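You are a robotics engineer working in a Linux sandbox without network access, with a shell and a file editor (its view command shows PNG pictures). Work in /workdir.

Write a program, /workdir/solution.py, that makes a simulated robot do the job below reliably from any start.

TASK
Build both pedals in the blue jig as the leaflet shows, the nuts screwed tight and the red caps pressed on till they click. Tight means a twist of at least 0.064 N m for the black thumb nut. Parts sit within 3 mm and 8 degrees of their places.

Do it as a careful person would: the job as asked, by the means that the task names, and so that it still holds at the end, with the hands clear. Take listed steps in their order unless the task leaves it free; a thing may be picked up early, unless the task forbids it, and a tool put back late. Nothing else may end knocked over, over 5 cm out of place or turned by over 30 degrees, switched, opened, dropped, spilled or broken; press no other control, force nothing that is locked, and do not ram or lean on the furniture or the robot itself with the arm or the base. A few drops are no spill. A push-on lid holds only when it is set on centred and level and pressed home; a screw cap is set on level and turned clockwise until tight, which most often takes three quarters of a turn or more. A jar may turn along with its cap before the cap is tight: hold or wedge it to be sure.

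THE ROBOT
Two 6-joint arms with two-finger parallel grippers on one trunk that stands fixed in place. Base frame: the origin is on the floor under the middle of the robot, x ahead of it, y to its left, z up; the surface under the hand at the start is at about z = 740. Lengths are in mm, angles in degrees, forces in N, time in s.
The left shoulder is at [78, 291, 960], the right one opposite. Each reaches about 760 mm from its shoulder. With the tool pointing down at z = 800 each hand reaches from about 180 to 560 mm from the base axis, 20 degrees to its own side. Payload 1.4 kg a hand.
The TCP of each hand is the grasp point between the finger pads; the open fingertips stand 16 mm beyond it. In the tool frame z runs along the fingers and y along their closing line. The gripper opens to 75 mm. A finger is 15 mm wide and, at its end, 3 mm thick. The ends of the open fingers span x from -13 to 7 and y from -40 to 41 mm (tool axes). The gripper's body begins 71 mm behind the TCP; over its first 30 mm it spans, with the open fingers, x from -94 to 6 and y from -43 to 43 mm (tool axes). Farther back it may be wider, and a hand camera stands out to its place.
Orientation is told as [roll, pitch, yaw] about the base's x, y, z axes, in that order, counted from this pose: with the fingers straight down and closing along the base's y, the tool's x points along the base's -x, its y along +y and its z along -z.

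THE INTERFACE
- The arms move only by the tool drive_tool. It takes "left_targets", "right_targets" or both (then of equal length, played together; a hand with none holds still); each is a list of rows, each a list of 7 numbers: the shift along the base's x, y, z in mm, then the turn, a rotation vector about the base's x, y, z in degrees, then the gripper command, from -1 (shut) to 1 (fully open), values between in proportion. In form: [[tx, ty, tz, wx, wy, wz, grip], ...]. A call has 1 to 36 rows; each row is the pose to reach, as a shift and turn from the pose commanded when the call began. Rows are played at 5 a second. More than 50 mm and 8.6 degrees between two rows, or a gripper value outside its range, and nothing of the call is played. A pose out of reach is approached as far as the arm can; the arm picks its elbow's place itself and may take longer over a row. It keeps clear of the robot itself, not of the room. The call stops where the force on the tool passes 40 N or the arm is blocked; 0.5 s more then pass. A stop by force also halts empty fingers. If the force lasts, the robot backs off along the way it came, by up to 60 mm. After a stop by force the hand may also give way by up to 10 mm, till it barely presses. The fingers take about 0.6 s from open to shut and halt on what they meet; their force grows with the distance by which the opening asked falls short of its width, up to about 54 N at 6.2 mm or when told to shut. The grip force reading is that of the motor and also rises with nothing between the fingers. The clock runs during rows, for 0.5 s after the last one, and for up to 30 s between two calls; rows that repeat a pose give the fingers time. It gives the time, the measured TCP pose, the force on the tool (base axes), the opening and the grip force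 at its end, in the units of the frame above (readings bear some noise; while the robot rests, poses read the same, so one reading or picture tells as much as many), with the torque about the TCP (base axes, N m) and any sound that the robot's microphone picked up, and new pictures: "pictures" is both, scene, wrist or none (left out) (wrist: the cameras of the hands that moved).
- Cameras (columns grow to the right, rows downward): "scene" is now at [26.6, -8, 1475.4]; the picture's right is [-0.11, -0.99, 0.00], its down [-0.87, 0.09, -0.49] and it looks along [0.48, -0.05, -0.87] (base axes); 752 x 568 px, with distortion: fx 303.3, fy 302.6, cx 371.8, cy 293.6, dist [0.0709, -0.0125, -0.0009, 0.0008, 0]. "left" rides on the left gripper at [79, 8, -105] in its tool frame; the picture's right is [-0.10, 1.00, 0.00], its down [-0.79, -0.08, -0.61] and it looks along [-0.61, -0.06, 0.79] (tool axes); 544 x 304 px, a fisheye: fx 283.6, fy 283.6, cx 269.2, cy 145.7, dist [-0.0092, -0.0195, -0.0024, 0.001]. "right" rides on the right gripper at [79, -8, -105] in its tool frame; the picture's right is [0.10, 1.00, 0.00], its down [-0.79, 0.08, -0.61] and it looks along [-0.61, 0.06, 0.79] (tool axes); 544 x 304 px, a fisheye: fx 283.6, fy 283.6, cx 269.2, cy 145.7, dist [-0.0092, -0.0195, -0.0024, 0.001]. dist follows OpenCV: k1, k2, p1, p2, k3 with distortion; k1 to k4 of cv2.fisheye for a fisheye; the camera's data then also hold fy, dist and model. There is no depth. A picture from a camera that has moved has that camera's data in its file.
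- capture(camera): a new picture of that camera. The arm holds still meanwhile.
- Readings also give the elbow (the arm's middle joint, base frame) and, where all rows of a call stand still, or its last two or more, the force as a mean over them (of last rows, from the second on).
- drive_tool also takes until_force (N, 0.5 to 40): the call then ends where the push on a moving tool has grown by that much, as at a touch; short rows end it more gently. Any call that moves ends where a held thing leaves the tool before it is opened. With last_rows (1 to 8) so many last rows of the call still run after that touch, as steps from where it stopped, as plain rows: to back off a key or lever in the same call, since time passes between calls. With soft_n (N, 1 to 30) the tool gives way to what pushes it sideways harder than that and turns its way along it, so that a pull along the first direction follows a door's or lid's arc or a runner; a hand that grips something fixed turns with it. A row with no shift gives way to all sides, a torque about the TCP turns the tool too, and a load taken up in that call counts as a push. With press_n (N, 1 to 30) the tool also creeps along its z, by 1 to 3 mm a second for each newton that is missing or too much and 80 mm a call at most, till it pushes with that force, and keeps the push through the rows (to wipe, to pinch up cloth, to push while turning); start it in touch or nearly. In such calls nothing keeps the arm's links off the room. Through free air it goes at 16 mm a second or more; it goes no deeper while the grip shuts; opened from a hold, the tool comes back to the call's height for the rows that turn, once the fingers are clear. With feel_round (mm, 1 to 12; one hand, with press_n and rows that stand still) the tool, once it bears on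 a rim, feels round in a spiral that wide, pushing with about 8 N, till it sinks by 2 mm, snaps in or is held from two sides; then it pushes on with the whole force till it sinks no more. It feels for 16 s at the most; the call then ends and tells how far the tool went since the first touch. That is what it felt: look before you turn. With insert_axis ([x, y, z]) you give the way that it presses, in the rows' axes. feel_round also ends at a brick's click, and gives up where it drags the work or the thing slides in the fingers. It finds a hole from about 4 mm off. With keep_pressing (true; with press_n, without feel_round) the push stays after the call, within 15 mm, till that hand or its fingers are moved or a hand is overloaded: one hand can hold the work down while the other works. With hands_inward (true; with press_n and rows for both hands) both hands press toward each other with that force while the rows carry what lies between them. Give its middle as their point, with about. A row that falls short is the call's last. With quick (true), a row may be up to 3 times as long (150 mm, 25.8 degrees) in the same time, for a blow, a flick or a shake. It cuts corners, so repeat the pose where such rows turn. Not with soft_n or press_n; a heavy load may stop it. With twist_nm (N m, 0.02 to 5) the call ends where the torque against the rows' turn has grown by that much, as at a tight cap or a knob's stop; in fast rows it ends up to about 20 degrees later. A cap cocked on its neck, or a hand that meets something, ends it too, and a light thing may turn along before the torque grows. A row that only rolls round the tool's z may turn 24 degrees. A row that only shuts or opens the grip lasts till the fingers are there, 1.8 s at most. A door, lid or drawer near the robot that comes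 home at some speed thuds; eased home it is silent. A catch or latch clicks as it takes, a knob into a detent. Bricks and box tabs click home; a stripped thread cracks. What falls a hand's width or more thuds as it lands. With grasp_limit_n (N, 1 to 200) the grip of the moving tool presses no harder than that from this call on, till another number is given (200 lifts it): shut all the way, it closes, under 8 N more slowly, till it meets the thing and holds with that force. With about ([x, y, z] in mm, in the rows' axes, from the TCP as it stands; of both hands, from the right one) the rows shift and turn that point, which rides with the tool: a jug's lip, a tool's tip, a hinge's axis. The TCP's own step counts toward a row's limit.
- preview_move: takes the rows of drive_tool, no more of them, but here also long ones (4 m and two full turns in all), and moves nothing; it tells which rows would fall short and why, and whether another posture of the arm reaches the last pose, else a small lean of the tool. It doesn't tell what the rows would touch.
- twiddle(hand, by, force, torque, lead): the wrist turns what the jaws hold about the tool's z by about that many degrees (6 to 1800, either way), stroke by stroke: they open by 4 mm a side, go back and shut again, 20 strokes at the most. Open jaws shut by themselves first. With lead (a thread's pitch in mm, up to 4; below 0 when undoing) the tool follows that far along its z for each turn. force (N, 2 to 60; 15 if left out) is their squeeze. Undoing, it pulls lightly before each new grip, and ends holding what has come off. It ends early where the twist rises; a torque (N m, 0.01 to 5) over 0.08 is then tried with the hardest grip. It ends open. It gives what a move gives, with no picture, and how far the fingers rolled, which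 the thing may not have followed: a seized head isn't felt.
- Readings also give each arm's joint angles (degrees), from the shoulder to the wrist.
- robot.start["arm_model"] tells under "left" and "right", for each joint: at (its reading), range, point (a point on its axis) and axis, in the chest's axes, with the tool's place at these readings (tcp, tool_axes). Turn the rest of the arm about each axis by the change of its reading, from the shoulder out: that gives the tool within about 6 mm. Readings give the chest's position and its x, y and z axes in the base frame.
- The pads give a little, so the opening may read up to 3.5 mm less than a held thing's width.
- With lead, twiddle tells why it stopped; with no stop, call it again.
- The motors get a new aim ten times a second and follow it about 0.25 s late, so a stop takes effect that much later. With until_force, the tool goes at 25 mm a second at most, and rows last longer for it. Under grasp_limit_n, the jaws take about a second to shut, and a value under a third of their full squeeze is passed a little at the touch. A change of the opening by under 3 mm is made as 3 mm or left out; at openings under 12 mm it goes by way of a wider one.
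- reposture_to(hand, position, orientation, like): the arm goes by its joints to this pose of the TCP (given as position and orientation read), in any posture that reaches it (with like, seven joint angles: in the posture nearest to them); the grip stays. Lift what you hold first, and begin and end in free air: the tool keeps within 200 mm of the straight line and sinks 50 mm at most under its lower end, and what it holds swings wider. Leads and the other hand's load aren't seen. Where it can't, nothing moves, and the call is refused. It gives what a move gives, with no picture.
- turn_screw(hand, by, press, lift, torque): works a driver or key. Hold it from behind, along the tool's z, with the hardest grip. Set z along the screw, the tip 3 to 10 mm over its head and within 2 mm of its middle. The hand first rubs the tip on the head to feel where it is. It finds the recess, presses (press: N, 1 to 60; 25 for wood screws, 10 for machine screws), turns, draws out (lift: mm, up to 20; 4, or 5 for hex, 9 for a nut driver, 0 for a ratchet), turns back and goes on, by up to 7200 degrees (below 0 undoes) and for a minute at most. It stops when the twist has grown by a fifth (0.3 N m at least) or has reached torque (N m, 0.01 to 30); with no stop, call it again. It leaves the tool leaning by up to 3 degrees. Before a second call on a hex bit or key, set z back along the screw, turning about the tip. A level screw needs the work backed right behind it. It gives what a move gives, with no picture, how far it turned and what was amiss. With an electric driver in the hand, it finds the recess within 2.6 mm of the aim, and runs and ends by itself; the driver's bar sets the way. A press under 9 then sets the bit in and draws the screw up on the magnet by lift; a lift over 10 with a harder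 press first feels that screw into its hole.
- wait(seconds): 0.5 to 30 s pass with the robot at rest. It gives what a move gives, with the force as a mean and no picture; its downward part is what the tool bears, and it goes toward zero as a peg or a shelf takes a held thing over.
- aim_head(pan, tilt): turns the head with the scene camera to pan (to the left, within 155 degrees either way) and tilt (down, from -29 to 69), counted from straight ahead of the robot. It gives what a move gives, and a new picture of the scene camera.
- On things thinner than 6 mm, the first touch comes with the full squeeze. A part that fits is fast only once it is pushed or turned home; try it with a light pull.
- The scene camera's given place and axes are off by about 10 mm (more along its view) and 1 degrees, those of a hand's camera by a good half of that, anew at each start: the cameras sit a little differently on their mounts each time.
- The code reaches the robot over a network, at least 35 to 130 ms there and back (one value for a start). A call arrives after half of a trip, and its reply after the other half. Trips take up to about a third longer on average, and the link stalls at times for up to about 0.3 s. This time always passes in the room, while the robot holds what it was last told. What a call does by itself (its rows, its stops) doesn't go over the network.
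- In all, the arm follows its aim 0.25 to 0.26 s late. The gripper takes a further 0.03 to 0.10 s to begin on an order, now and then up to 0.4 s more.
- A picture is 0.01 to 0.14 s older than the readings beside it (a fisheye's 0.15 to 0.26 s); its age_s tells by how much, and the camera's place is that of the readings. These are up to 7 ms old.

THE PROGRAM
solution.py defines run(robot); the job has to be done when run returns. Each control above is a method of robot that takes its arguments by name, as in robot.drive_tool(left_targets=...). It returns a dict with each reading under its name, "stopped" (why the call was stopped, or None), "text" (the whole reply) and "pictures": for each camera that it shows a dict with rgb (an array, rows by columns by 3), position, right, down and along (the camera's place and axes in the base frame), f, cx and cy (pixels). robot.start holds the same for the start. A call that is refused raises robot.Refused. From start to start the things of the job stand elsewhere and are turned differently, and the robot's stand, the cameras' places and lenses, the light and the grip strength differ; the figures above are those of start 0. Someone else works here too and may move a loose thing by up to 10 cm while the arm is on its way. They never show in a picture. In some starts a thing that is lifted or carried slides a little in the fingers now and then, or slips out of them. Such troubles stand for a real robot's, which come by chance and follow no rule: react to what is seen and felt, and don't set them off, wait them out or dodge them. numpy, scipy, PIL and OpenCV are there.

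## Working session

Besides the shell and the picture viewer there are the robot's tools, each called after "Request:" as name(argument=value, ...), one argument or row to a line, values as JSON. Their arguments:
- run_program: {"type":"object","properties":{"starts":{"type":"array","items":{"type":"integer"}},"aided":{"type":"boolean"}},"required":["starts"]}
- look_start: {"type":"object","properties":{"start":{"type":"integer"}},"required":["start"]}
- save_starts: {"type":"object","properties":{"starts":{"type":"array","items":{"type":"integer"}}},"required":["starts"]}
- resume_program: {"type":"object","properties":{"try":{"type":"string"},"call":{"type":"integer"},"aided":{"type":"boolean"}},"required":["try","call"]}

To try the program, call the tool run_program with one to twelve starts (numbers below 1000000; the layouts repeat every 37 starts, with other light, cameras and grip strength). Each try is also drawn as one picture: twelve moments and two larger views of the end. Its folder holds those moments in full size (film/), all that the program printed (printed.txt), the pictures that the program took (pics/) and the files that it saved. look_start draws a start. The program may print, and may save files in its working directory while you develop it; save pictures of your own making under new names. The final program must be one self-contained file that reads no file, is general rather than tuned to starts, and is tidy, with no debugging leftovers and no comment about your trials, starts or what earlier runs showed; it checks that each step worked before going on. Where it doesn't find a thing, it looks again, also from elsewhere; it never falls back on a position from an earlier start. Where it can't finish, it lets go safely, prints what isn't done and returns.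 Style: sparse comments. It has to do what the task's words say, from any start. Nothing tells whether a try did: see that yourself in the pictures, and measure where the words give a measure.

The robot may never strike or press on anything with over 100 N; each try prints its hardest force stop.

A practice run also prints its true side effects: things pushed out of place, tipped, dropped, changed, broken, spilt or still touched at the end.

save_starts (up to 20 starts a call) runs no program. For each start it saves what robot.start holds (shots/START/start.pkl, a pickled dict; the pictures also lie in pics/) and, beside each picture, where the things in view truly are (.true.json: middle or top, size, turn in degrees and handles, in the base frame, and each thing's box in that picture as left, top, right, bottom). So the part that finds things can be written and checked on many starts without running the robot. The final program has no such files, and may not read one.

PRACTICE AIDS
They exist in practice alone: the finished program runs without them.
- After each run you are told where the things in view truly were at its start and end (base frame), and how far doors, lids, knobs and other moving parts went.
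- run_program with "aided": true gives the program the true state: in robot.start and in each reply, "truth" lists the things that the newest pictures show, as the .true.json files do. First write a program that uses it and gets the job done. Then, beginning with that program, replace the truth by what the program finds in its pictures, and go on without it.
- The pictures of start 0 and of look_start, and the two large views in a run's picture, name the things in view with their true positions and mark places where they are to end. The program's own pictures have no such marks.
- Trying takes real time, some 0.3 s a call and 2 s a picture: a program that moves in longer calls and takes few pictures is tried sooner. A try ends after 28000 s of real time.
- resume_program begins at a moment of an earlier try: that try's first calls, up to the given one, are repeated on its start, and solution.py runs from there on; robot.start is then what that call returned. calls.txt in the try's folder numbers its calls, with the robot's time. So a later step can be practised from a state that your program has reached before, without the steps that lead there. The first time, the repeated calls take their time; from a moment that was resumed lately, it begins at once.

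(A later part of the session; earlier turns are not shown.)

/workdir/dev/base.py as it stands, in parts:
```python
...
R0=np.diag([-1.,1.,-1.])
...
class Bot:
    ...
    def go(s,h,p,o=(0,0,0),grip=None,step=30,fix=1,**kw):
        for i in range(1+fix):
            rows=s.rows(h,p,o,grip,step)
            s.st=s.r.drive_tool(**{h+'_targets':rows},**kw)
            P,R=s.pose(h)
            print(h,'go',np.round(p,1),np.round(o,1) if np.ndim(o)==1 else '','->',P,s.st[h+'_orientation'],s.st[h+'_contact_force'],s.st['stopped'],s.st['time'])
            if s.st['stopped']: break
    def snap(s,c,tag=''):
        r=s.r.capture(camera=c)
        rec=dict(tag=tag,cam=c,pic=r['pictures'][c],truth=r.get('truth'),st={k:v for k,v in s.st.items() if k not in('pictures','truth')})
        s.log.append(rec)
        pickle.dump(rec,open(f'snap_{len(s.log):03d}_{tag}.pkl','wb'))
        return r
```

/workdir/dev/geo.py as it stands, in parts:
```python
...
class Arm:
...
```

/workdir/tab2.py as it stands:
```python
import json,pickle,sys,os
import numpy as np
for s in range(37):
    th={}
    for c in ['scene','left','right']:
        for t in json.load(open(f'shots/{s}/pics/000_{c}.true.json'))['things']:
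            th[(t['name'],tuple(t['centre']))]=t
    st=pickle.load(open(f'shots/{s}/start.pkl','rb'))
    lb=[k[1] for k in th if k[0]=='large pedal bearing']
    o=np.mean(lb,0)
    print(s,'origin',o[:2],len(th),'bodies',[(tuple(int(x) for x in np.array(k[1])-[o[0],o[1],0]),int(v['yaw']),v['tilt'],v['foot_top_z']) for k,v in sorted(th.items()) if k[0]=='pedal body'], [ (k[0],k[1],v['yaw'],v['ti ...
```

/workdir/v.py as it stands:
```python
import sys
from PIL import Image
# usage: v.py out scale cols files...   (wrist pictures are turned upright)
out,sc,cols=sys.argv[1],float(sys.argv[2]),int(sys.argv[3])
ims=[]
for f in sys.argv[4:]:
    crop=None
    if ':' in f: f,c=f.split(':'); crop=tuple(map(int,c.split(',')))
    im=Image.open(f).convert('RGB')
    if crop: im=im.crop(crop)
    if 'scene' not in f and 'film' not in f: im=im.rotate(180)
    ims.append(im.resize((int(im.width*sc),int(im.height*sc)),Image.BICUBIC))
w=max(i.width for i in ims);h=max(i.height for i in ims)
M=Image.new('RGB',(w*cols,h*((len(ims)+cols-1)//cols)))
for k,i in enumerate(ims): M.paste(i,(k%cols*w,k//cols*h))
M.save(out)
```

View /workdir/pics/a.png

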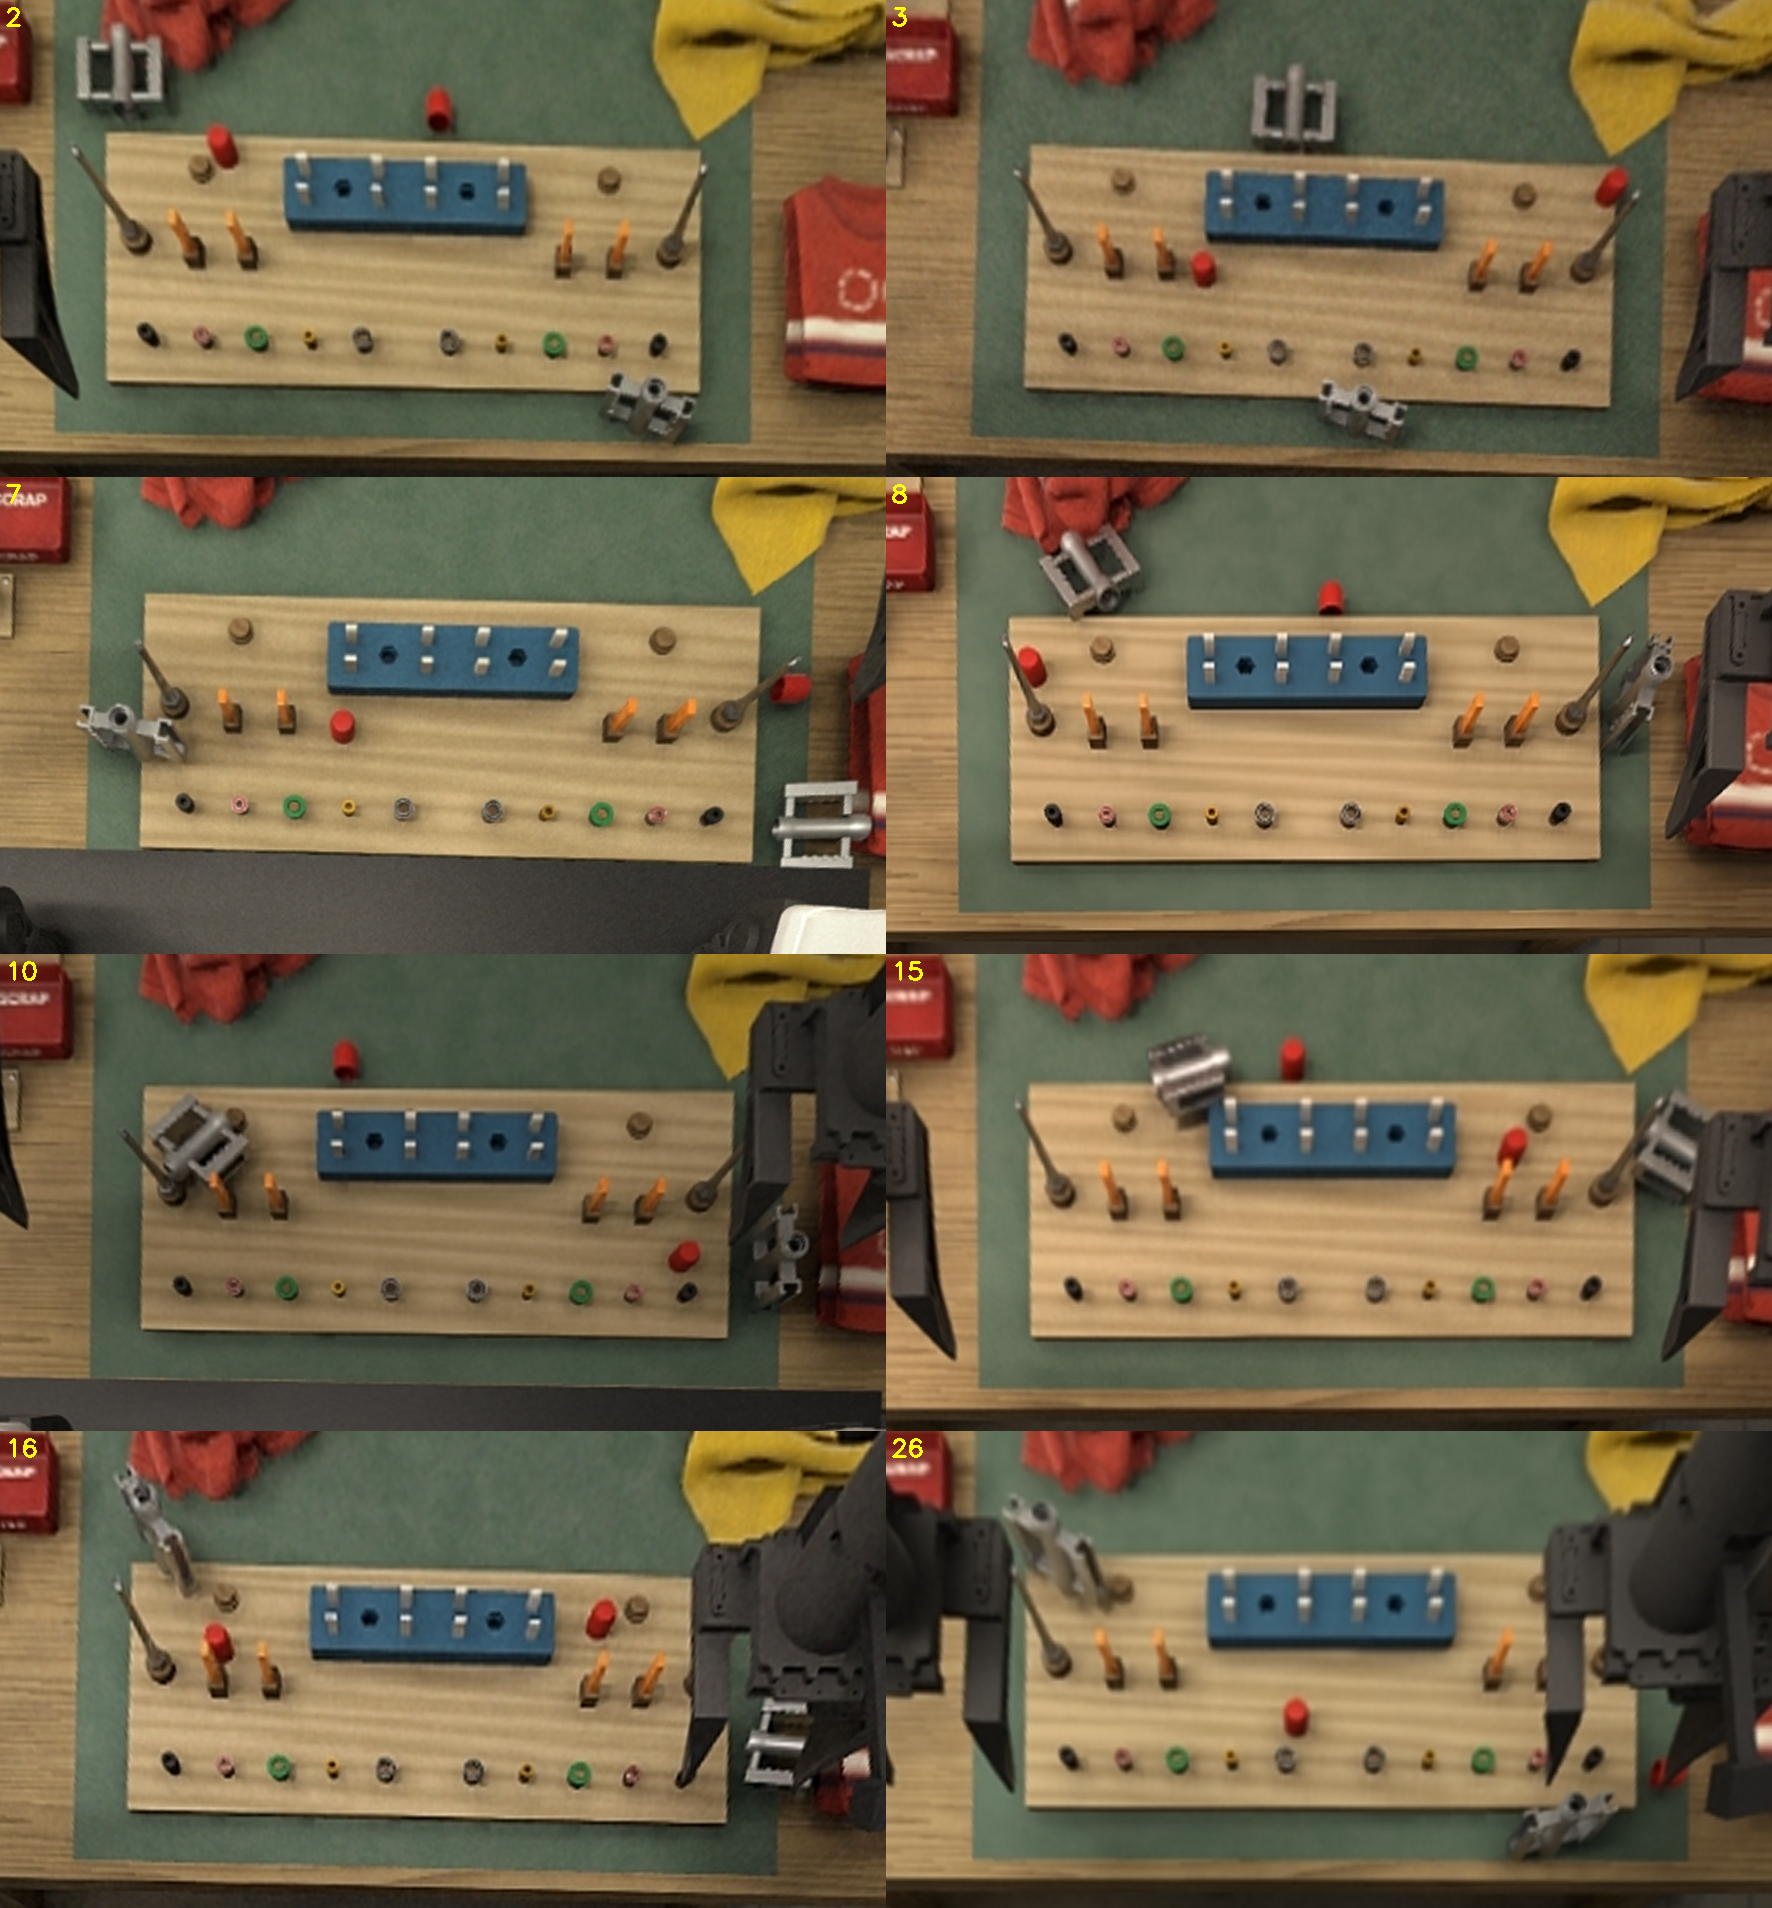

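```bash
cd /workdir
cat > t4.py <<'E'
import sys; sys.path.insert(0,'dev')
from geo import *
from PIL import Image, ImageDraw
T=[]
for n in ['002_Lopen','004_Lshut']:
    r=pickle.load(open(f'runs/005_start8/snap_{n}.pkl','rb')); print(r['st']['left_finger_gap'])
    a=(255*(np.clip(r['pic']['rgb']/130.,0,1))**0.7).astype(np.uint8)
    im=Image.fromarray(a).crop((70,80,490,304)).resize((420*4,224*4),Image.BICUBIC); d=ImageDraw.Draw(im)
    for x in range(80,490,20): d.text(((x-70+.5)*4,0),'|'+str(x),fill=(255,0,255))
    for y in range(100,304,20): d.text((0,(y-80+.5)*4-5),'-'+str(y),fill=(255,0,255))
    T.append(np.array(im))
Image.fromarray(np.vstack(T)).save('pics/a.png')
E
python3 t4.py
```

```text
75.0
0.0
```

View /workdir/pics/a.png

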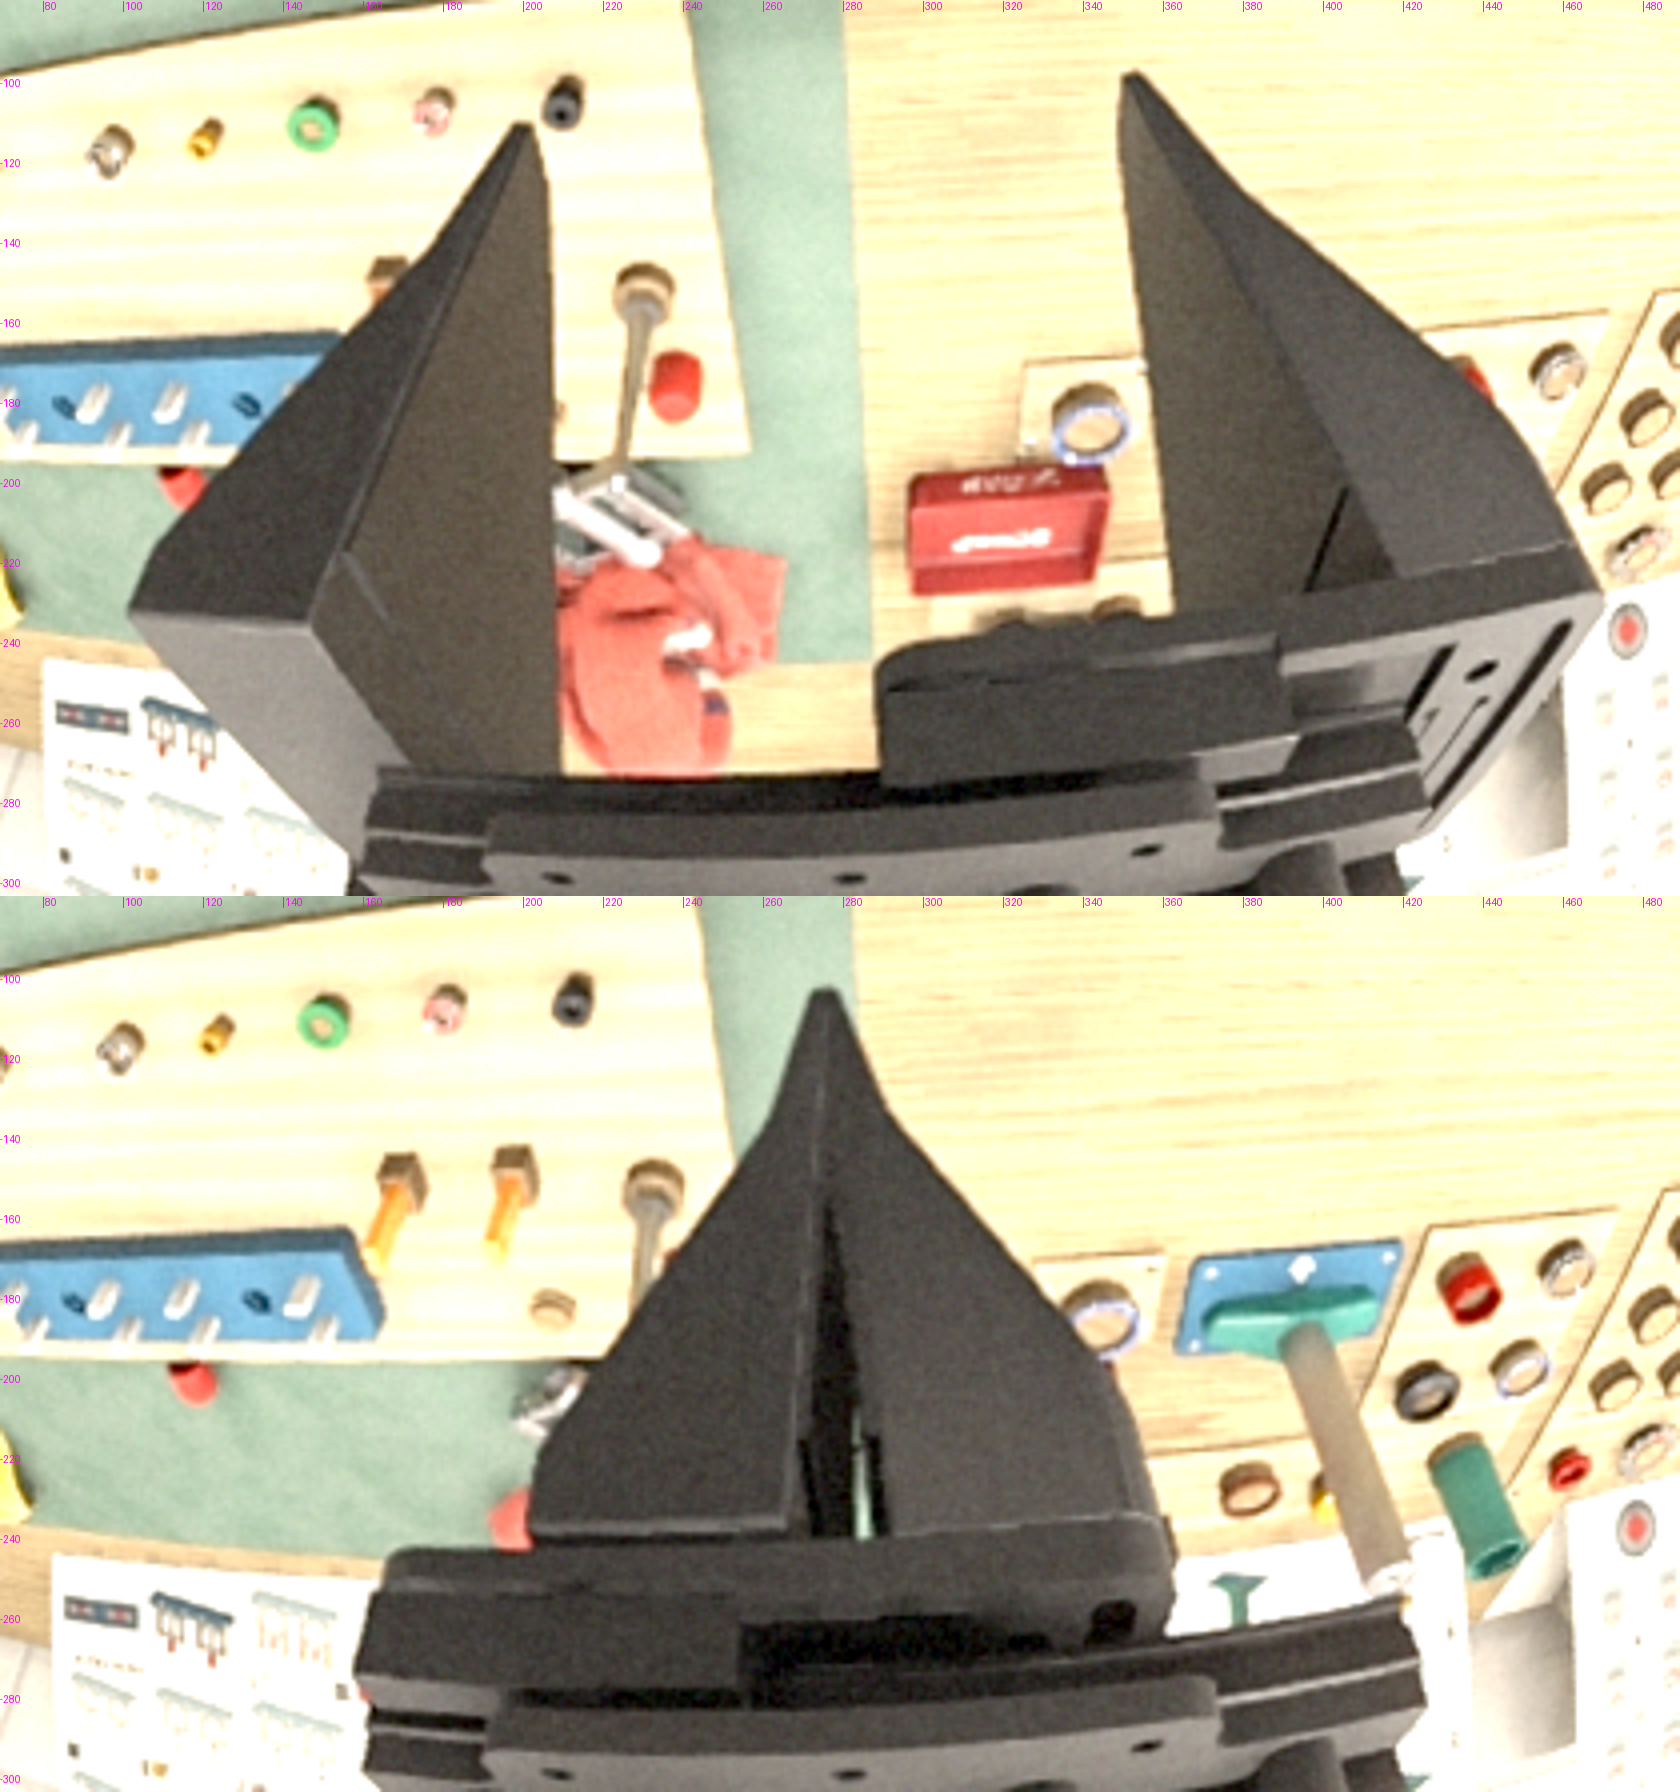

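```bash
cd /workdir && cat dev/base.py > solution.py; cat >> solution.py <<'E'
def run(robot):
    b=Bot(robot)
    lb=[t['centre'] for t in robot.start['truth'] if t['name']=='large pedal bearing']
    O=np.r_[np.mean(lb,0)[:2],0]
    b.go('right',[260,-480,1000],fix=0)
    def hp(psi,th):
        return Rot.from_euler('z',psi,degrees=True).as_matrix()@Rot.from_euler('y',-th,degrees=True).as_matrix()@R0
    def at(x,y,z,psi,th,tag=None,h='left',grip=None):
        b.go(h,O+[x,y,z],hp(psi,th),fix=0,step=25,grip=grip)
        if tag:
            b.st=robot.drive_tool(**{h+'_targets':[[0,0,0,0,0,0,b.grip[h]]]*2})
            b.snap(h,tag)
    for g in (1,.3,-.4,-1):
        at(40,60,900,0,0,f'fing',grip=g)
    at(40,60,900,0,0,grip=1)
    at(20,100,800,0,0,'rings')
    at(20,100,790,0,-15,'rings')
    at(0,100,790,0,35,'rings')
    at(20,200,790,0,-15,'rings')
    at(20,250,790,0,-20,'rings')
    at(0,240,785,0,40,'rings')
    at(0,150,800,-40,20,'rings')
    at(20,80,900,0,0)
    at(60,190,900,0,20,'refl')
    at(50,190,830,0,30,'refl')
    at(50,270,900,0,30,'spin')
    at(70,280,880,0,45,'spin')
    at(70,280,800,0,45,'spin')
    at(70,280,900,0,30)
    at(120,280,900,0,0,'spin')
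    at(140,200,900,0,0,'body')
    at(160,215,860,0,30,'body')
    at(150,215,850,0,50,'body')
    at(200,215,865,0,0,'body')
    at(200,215,865,60,0,'body')
    at(180,230,865,90,-20,'body')
    at(180,190,865,-70,10,'body')
    at(150,65,870,0,20,'jig')
    at(150,65,820,0,10,'jig')
    at(120,65,800,0,40,'jig')
    at(150,40,820,-40,10,'jig')
    at(150,65,830,60,0,'jig')
    at(150,0,830,-30,25,'jig')
    at(100,100,930,0,0)
    b.go('left',[330,90,950],hp(-80,45),fix=0)
    for k,(p,R) in enumerate([([330,-10,930],hp(0,0)),([330,-10,930],hp(0,45)),([330,-10,930],hp(90,0)),([330,-10,930],hp(-60,0))]):
        b.go('right',p,R,fix=1,grip=0.); b.snap('left','other'); b.snap('scene','other')
E
```

```text
(no output)
```

Request:
run_program(
  starts=[0,4],
  aided=true,
)

```text
start 0: the program ran to its end; ended at 118 s after 112 calls; force stops 0; side effects: none; picture: runs/006_start0/film.png
truly, at the start (base frame, mm): pedal spindle middle [435.0, 255.0, 814.0], turned -90.0 degrees; green shaft seal middle [332.0, 130.0, 764.0], turned -90.0 degrees; large pedal bearing middle [332.0, 20.0, 765.0], turned -90.0 degrees; pedal body middle [512.0, 190.0, 796.0], turned -90.0 degrees; small pedal bearing middle [332.0, 185.0, 765.0], turned -90.0 degrees; brass bush middle [332.0, 75.0, 766.0], turned -90.0 degrees; amber reflector middle [420.0, 140.0, 782.0], turned -90.0 degrees; amber reflector middle [420.0, 195.0, 782.0], turned -90.0 degrees; pedal spindle middle [435.0, -305.0, 814.0], turned -90.0 degrees; green shaft seal middle [332.0, -180.0, 764.0], turned -90.0 degrees; large pedal bearing middle [332.0, -70.0, 765.0], turned -90.0 degrees; pedal body middle [380.0, -207.0, 792.0], turned -99.0 degrees; small pedal bearing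 middle [332.0, -235.0, 765.0], turned -90.0 degrees; brass bush middle [332.0, -125.0, 766.0], turned -90.0 degrees; amber reflector middle [420.0, -190.0, 782.0], turned -90.0 degrees; amber reflector middle [420.0, -245.0, 782.0], turned -90.0 degrees
truly, at the end (base frame, mm): pedal spindle middle [431.0, 269.0, 818.0], turned -88.0 degrees; green shaft seal middle [332.0, 130.0, 764.0], turned -90.0 degrees; large pedal bearing middle [332.0, 20.0, 765.0], turned -90.0 degrees; pedal body middle [512.0, 190.0, 796.0], turned -90.0 degrees; small pedal bearing middle [320.0, 162.0, 755.0], turned 63.0 degrees; brass bush middle [332.0, 75.0, 766.0], turned -90.0 degrees; amber reflector middle [420.0, 140.0, 782.0], turned -90.0 degrees; pedal spindle middle [435.0, -305.0, 814.0], turned -90.0 degrees; green shaft seal middle [332.0, -180.0, 764.0], turned -90.0 degrees; large pedal bearing middle [332.0, -70.0, 765.0], turned -90.0 degrees; pedal body middle [380.0, -207.0, 792.0], turned -99.0 degrees; small pedal bearing middle [332.0, -235.0, 765.0], turned -90.0 degrees; brass bush middle [332.0, -125.0, 766.0], turned -90.0 degrees; amber reflector middle [420.0, -190.0, 782.0], turned -90.0 degrees; amber reflector middle [420.0, -245.0, 782.0], turned -90.0 degrees; black thumb nut middle [328.0, 225.0, 760.0], turned -8.0 degrees
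0.2] [3.3, -1.7, 0.3] None 44.2
left go [402. 255. 800.]  -> [402.9 255.8 800.1] [0.2, -45.3, -0.2] [-0.1, -0.6, 4.0] None 46.6
left go [402. 255. 900.]  -> [402.7 254.7 900.4] [0.0, -30.0, -0.1] [0.7, -0.1, -2.0] None 49.1
left go [452. 255. 900.]  -> [452.5 255.4 900.6] [-0.1, 0.2, 0.0] [-7.4, 0.4, -1.8] None 50.9
left go [472. 175. 900.]  -> [471.2 172.4 899.3] [-0.4, -0.1, -0.1] [2.9, -0.5, 1.5] None 53.2
left go [492. 190. 860.]  -> [492.9 191.  859.7] [-0.2, -29.9, 0.4] [4.7, -0.7, -1.1] None 55.8
left go [482. 190. 850.]  -> [481.2 190.8 851.1] [0.2, -50.1, 0.1] [4.1, -1.2, -0.7] None 58.0
left go [532. 190. 865.]  -> [532.5 189.6 865.3] [-0.1, -3.6, 0.1] [-4.1, 0.4, -0.2] None 61.1
left go [532. 190. 865.]  -> [527.9 191.6 864.3] [0.3, 1.2, 59.7] [-7.7, 1.2, -1.5] None 64.6
left go [512. 205. 865.]  -> [511.  203.8 864.1] [0.0, 20.0, 89.9] [7.2, -0.1, -1.2] None 67.3
left go [512. 165. 865.]  -> [511.9 164.7 865.6] [-0.2, -9.8, -69.7] [8.2, -2.2, -0.2] None 73.7
left go [482.  40. 870.]  -> [483.5  39.9 871.4] [0.1, -20.0, -0.3] [-6.4, 4.0, -0.7] None 77.5
left go [482.  40. 820.]  -> [483.2  40.7 819.5] [0.1, -10.1, 0.2] [-7.9, 4.3, 0.1] None 79.9
left go [452.  40. 800.]  -> [463.5  36.6 808.4] [-1.8, -42.9, 2.5] [4.4, -0.5, 1.6] None 82.4
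left go [482.  15. 820.]  -> [473.2  18.4 811.8] [0.9, -7.6, -41.4] [-7.6, 4.9, -0.3] None 85.6
left go [482.  40. 830.]  -> [480.2  39.1 826.9] [-0.3, -0.1, 59.3] [4.2, -2.9, -1.0] None 90.2
left go [482. -25. 830.]  -> [481.2 -24.5 830. ] [-0.1, -24.4, -29.3] [2.7, -1.7, 1.0] None 94.5
left go [432.  75. 930.]  -> [432.5  74.6 932.5] [-0.4, -0.6, -0.1] [4.8, -3.7, 0.6] None 97.3
left go [330  90 950]  -> [330.4  90.8 948.9] [-0.1, -44.5, -79.5] [3.7, -3.2, 1.3] None 100.5
right go [330 -10 930]  -> [328.1 -10.  931.6] [0.5, 0.2, 0.1] [-4.4, -3.4, -1.2] None 104.3
right go [330 -10 930]  -> [330.9 -10.2 930.8] [0.2, -0.2, 0.0] [0.1, -0.1, 0.6] None 105.0
right go [330 -10 930]  -> [331.3 -11.2 928.1] [-0.1, -44.6, -0.1] [1.6, 2.5, 1.1] None 107.1
right go [330 -10 930]  -> [330.3 -10.8 930.4] [-0.2, -45.2, 0.1] [2.1, 3.4, 0.7] None 107.8
right go [330 -10 930]  -> [334.8  -8.1 931.3] [-3.7, -3.0, 83.6] [0.6, -3.3, 0.1] None 111.5
right go [330 -10 930]  -> [334.7  -8.2 931.3] [-3.7, -3.0, 83.6] [0.0, -2.4, 0.3] None 112.2
right go [330 -10 930]  -> [321.4 -13.2 927.4] [0.6, 0.2, -57.8] [-0.9, 0.5, -0.1] None 117.1
right go [330 -10 930]  -> [322.1 -17.6 930.7] [-1.5, -0.8, -58.3] [-7.5, -5.9, -3.0] None 117.8

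start 4: the program ran to its end; ended at 119 s after 112 calls; force stops 0; side effects: none; picture: runs/006_start4/film.png
truly, at the start (base frame, mm): pedal spindle middle [435.0, 305.0, 814.0], turned -90.0 degrees; green shaft seal middle [332.0, 180.0, 764.0], turned -90.0 degrees; large pedal bearing middle [332.0, 70.0, 765.0], turned -90.0 degrees; pedal body middle [512.0, 240.0, 796.0], turned -90.0 degrees; small pedal bearing middle [332.0, 235.0, 765.0], turned -90.0 degrees; brass bush middle [332.0, 125.0, 766.0], turned -90.0 degrees; amber reflector middle [420.0, 190.0, 782.0], turned -90.0 degrees; amber reflector middle [420.0, 245.0, 782.0], turned -90.0 degrees; pedal spindle middle [435.0, -255.0, 814.0], turned -90.0 degrees; green shaft seal middle [332.0, -130.0, 764.0], turned -90.0 degrees; large pedal bearing middle [332.0, -20.0, 765.0], turned -90.0 degrees; pedal body middle [487.0, -156.0, 793.0], turned 140.0 degrees; small pedal bearing middle [332.0, -185.0, 765.0], turned -90.0 degrees; brass bush middle [332.0, -75.0, 766.0], turned -90.0 degrees; amber reflector middle [420.0, -140.0, 782.0], turned -90.0 degrees; amber reflector middle [420.0, -195.0, 782.0], turned -90.0 degrees
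truly, at the end (base frame, mm): pedal spindle middle [438.0, 321.0, 814.0], turned -88.0 degrees; green shaft seal middle [334.0, 196.0, 764.0], turned -90.0 degrees; large pedal bearing middle [333.0, 86.0, 765.0], turned -90.0 degrees; small pedal bearing middle [334.0, 251.0, 765.0], turned -86.0 degrees; brass bush middle [333.0, 141.0, 766.0], turned -90.0 degrees; amber reflector middle [422.0, 206.0, 782.0], turned -91.0 degrees; amber reflector middle [422.0, 261.0, 782.0], turned -90.0 degrees; pedal spindle middle [433.0, -240.0, 814.0], turned -91.0 degrees; green shaft seal middle [331.0, -114.0, 764.0], turned -90.0 degrees; large pedal bearing middle [332.0, -4.0, 765.0], turned -90.0 degrees; pedal body middle [486.0, -142.0, 793.0], turned 139.0 degrees; small pedal bearing middle [331.0, -169.0, 765.0], turned -91.0 degrees; brass bush middle [332.0, -59.0, 766.0], turned -90.0 degrees; amber reflector middle [419.0, -125.0, 782.0], turned -91.0 degrees; amber reflector middle [419.0, -179.0, 782.0], turned -91.0 degrees; black thumb nut middle [335.0, 293.0, 760.0], turned -1.0 degrees
1.6, 0.0, 0.8] None 44.9
left go [402. 305. 800.]  -> [401.3 305.5 800.7] [0.1, -45.2, 0.0] [-2.7, 0.2, 2.4] None 47.3
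left go [402. 305. 900.]  -> [402.8 304.9 900.2] [-0.3, -30.1, -0.2] [-4.5, -0.1, -1.7] None 49.8
left go [452. 305. 900.]  -> [452.3 305.1 900.2] [0.0, -0.2, -0.2] [-6.0, 0.7, -1.0] None 51.4
left go [472. 225. 900.]  -> [471.2 224.9 899. ] [-0.2, 0.0, 0.1] [-5.6, 2.1, -1.3] None 53.8
left go [492. 240. 860.]  -> [492.6 238.6 859.8] [0.2, -29.4, 0.3] [3.5, -0.6, 0.8] None 56.4
left go [482. 240. 850.]  -> [482.2 241.8 848.9] [0.1, -50.2, -0.3] [2.7, -0.7, -0.5] None 58.7
left go [532. 240. 865.]  -> [538.5 239.6 866. ] [0.0, -3.3, 0.2] [-5.9, 0.9, -2.0] None 62.0
left go [532. 240. 865.]  -> [521.2 241.8 864.9] [0.3, 2.8, 59.6] [-7.7, -0.1, -1.6] None 65.6
left go [512. 255. 865.]  -> [511.3 254.9 863.1] [0.3, 20.1, 90.3] [4.0, 0.9, -0.2] None 68.2
left go [512. 215. 865.]  -> [512.8 214.7 865.4] [-0.4, -9.9, -69.7] [7.4, -1.5, -0.2] None 74.4
left go [482.  90. 870.]  -> [482.   89.2 871.3] [0.2, -20.1, -0.6] [7.2, -3.2, -0.2] None 78.2
left go [482.  90. 820.]  -> [483.1  89.9 821.1] [0.1, -10.3, 0.3] [-8.3, 3.7, -0.1] None 80.5
left go [452.  90. 800.]  -> [452.5  89.7 799.2] [-0.1, -39.8, 0.1] [3.0, -1.5, -2.0] None 83.1
left go [482.  65. 820.]  -> [482.7  64.9 821.7] [0.0, -10.3, -40.1] [-6.6, 3.2, 0.4] None 86.4
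left go [482.  90. 830.]  -> [481.1  90.  828.4] [0.0, 0.0, 59.7] [6.0, -2.4, -0.4] None 91.0
left go [482.  25. 830.]  -> [482.   26.  830.7] [-0.1, -24.4, -29.5] [4.0, -2.1, -0.6] None 95.4
left go [432. 125. 930.]  -> [432.7 124.4 931.3] [-0.3, -0.4, -0.5] [-3.5, 1.8, -1.3] None 98.2
left go [330  90 950]  -> [329.3  89.7 948.5] [-0.6, -44.8, -79.0] [4.0, -1.8, 0.3] None 101.3
right go [330 -10 930]  -> [328.9  -8.6 930.4] [0.6, 0.0, 0.2] [-5.7, -4.3, -1.7] None 105.3
right go [330 -10 930]  -> [330.6 -10.5 930.3] [-0.1, 0.0, -0.1] [-3.4, -2.2, -0.4] None 106.1
right go [330 -10 930]  -> [329.9  -9.9 929.5] [-0.2, -44.9, -0.2] [-0.8, -5.1, -1.5] None 108.4
right go [330 -10 930]  -> [331.  -11.3 929.7] [-0.2, -45.2, 0.0] [1.4, 5.5, 0.1] None 109.1
right go [330 -10 930]  -> [333.7 -16.1 932.1] [-3.0, -1.0, 83.9] [5.3, -0.8, 0.6] None 112.8
right go [330 -10 930]  -> [333.7 -16.1 931.9] [-3.0, -1.0, 83.9] [2.2, -4.4, 0.6] None 113.6
right go [330 -10 930]  -> [326.4  -3.3 927.3] [1.2, -1.5, -58.8] [-1.8, -2.0, -0.9] None 118.5
right go [330 -10 930]  -> [328.5  -9.7 930.6] [-0.2, 0.6, -59.9] [-1.4, -1.1, -1.3] None 119.3
```

```bash
cd /workdir && cat > sv.py <<'E'
import sys,pickle,glob,numpy as np,cv2
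from PIL import Image
# sv.py run scale cols idx[:x0,y0,x1,y1 in upright picture] ...
run,sc,cols=sys.argv[1],float(sys.argv[2]),int(sys.argv[3])
ims=[]
for a in sys.argv[4:]:
    crop=None
    if ':' in a: a,c=a.split(':'); crop=tuple(map(int,c.split(',')))
    r=pickle.load(open(glob.glob(f'runs/{run}/snap_{int(a):03d}_*')[0],'rb'))
    im=Image.fromarray(r['pic']['rgb'])
    if r['cam']!='scene': im=im.rotate(180)
    if crop: im=im.crop(crop)
    im=np.array(im.resize((int(im.width*sc),int(im.height*sc)),Image.BICUBIC))
    cv2.putText(im,a+r['tag'],(3,16),0,.55,(0,255,255),2); ims.append(Image.fromarray(im))
w=max(i.width for i in ims);h=max(i.height for i in ims)
M=Image.new('RGB',(w*cols,h*((len(ims)+cols-1)//cols)))
for k,i in enumerate(ims): M.paste(i,(k%cols*w,k//cols*h))
M.save('pics/a.png')
E
python3 sv.py 006_start0 0.8 4 $(seq 5 31) 33 35 37 39
```

```text
Traceback (most recent call last):
  File "/workdir/sv.py", line 9, in <module>
    r=pickle.load(open(glob.glob(f'runs/{run}/snap_{int(a):03d}_*')[0],'rb'))
                       ~~~~~~~~~~~~~~~~~~~~~~~~~~~~~~~~~~~~~~~~~~~~^^^
IndexError: list index out of range
```

View /workdir/pics/a.png

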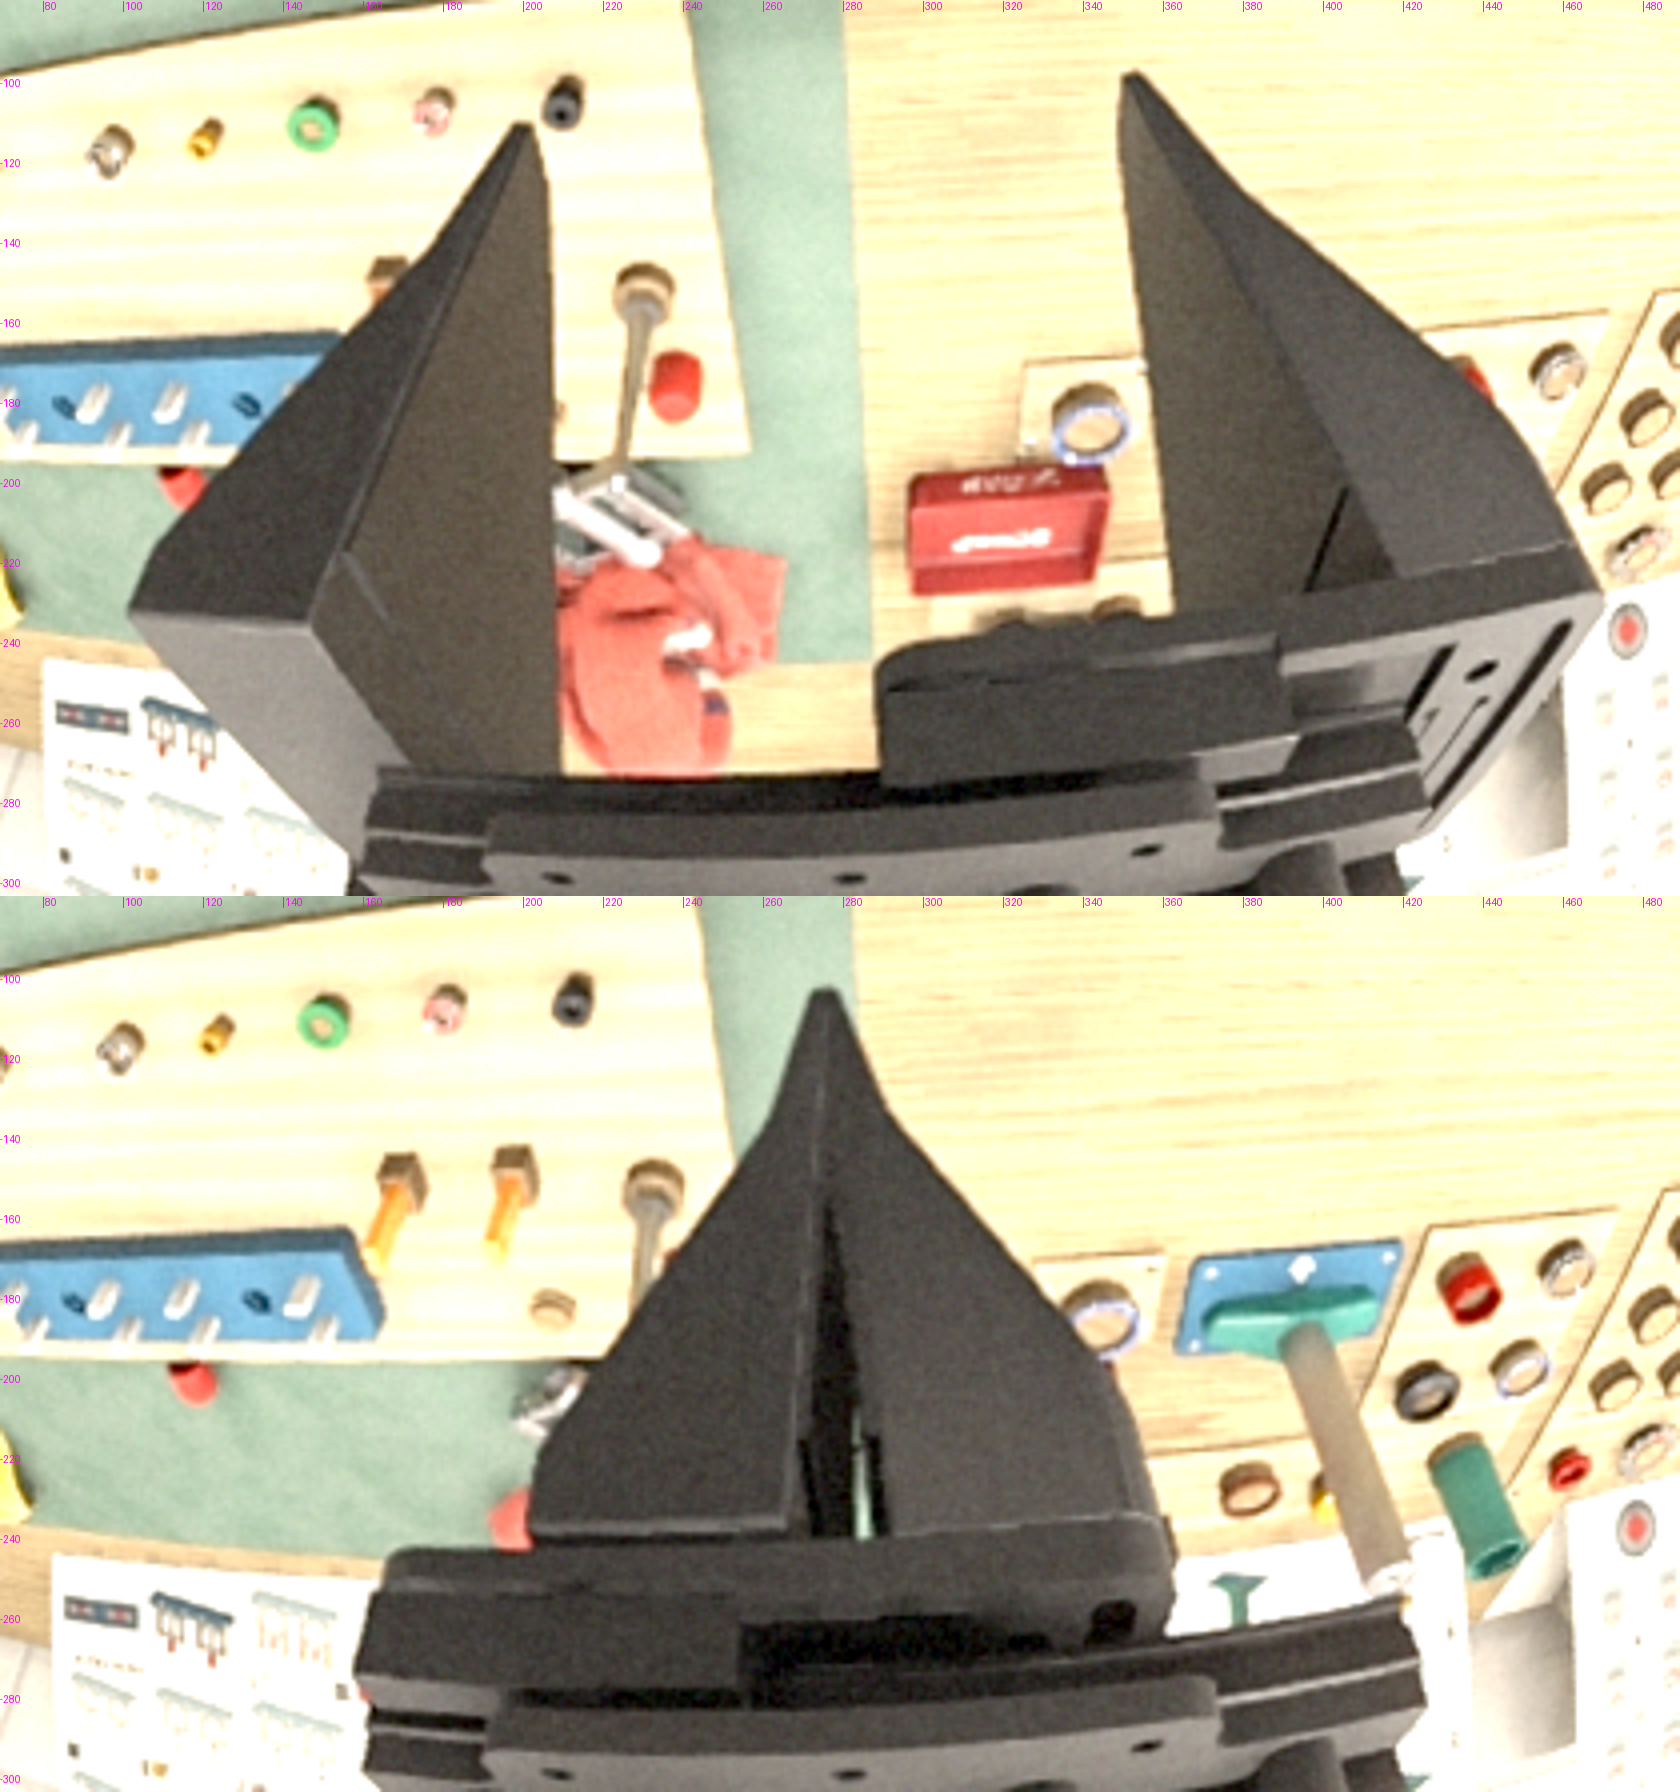

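```bash
cd /workdir && python3 sv.py 006_start4 0.8 4 $(seq 5 30) 31 33 && python3 - <<'E'
import pickle,glob
seen=set()
for f in sorted(glob.glob('runs/006_start4/snap*')):
    r=pickle.load(open(f,'rb'))
    for t in r['truth']:
        k=(t['name'],tuple(t['size']))
        if k not in seen: seen.add(k); print(f[-18:],t)
E
```

```text
/snap_001_fing.pkl {'name': 'pedal spindle', 'centre': [435.0, 305.0, 814.0], 'size': [20.0, 17.0, 120.0], 'yaw': -90.0, 'tilt': 0, 'foot_top_z': [754.0, 874.0]}
/snap_001_fing.pkl {'name': 'green shaft seal', 'centre': [332.0, 180.0, 764.0], 'size': [23.0, 23.0, 4.0], 'yaw': -90.0, 'tilt': 0, 'foot_top_z': [762.0, 766.0]}
/snap_001_fing.pkl {'name': 'large pedal bearing', 'centre': [332.0, 70.0, 765.0], 'size': [21.0, 21.0, 7.0], 'yaw': -90.0, 'tilt': 0, 'foot_top_z': [762.0, 769.0]}
/snap_001_fing.pkl {'name': 'pedal body', 'centre': [512.0, 240.0, 796.0], 'size': [87.0, 26.0, 80.0], 'yaw': -90.0, 'tilt': 0, 'foot_top_z': [756.0, 836.0]}
/snap_001_fing.pkl {'name': 'small pedal bearing', 'centre': [332.0, 235.0, 765.0], 'size': [17.0, 17.0, 6.0], 'yaw': -90.0, 'tilt': 0, 'foot_top_z': [762.0, 768.0]}
/snap_001_fing.pkl {'name': 'brass bush', 'centre': [332.0, 125.0, 766.0], 'size': [13.0, 13.0, 8.0], 'yaw': -90.0, 'tilt': 0, 'foot_top_z': [762.0, 770.0]}
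/snap_001_fing.pkl {'name': 'amber reflector', 'centre': [420.0, 190.0, 782.0], 'size': [7.0, 14.0, 60.0], 'yaw': -90.0, 'tilt': 0, 'foot_top_z': [752.0, 812.0]}
```

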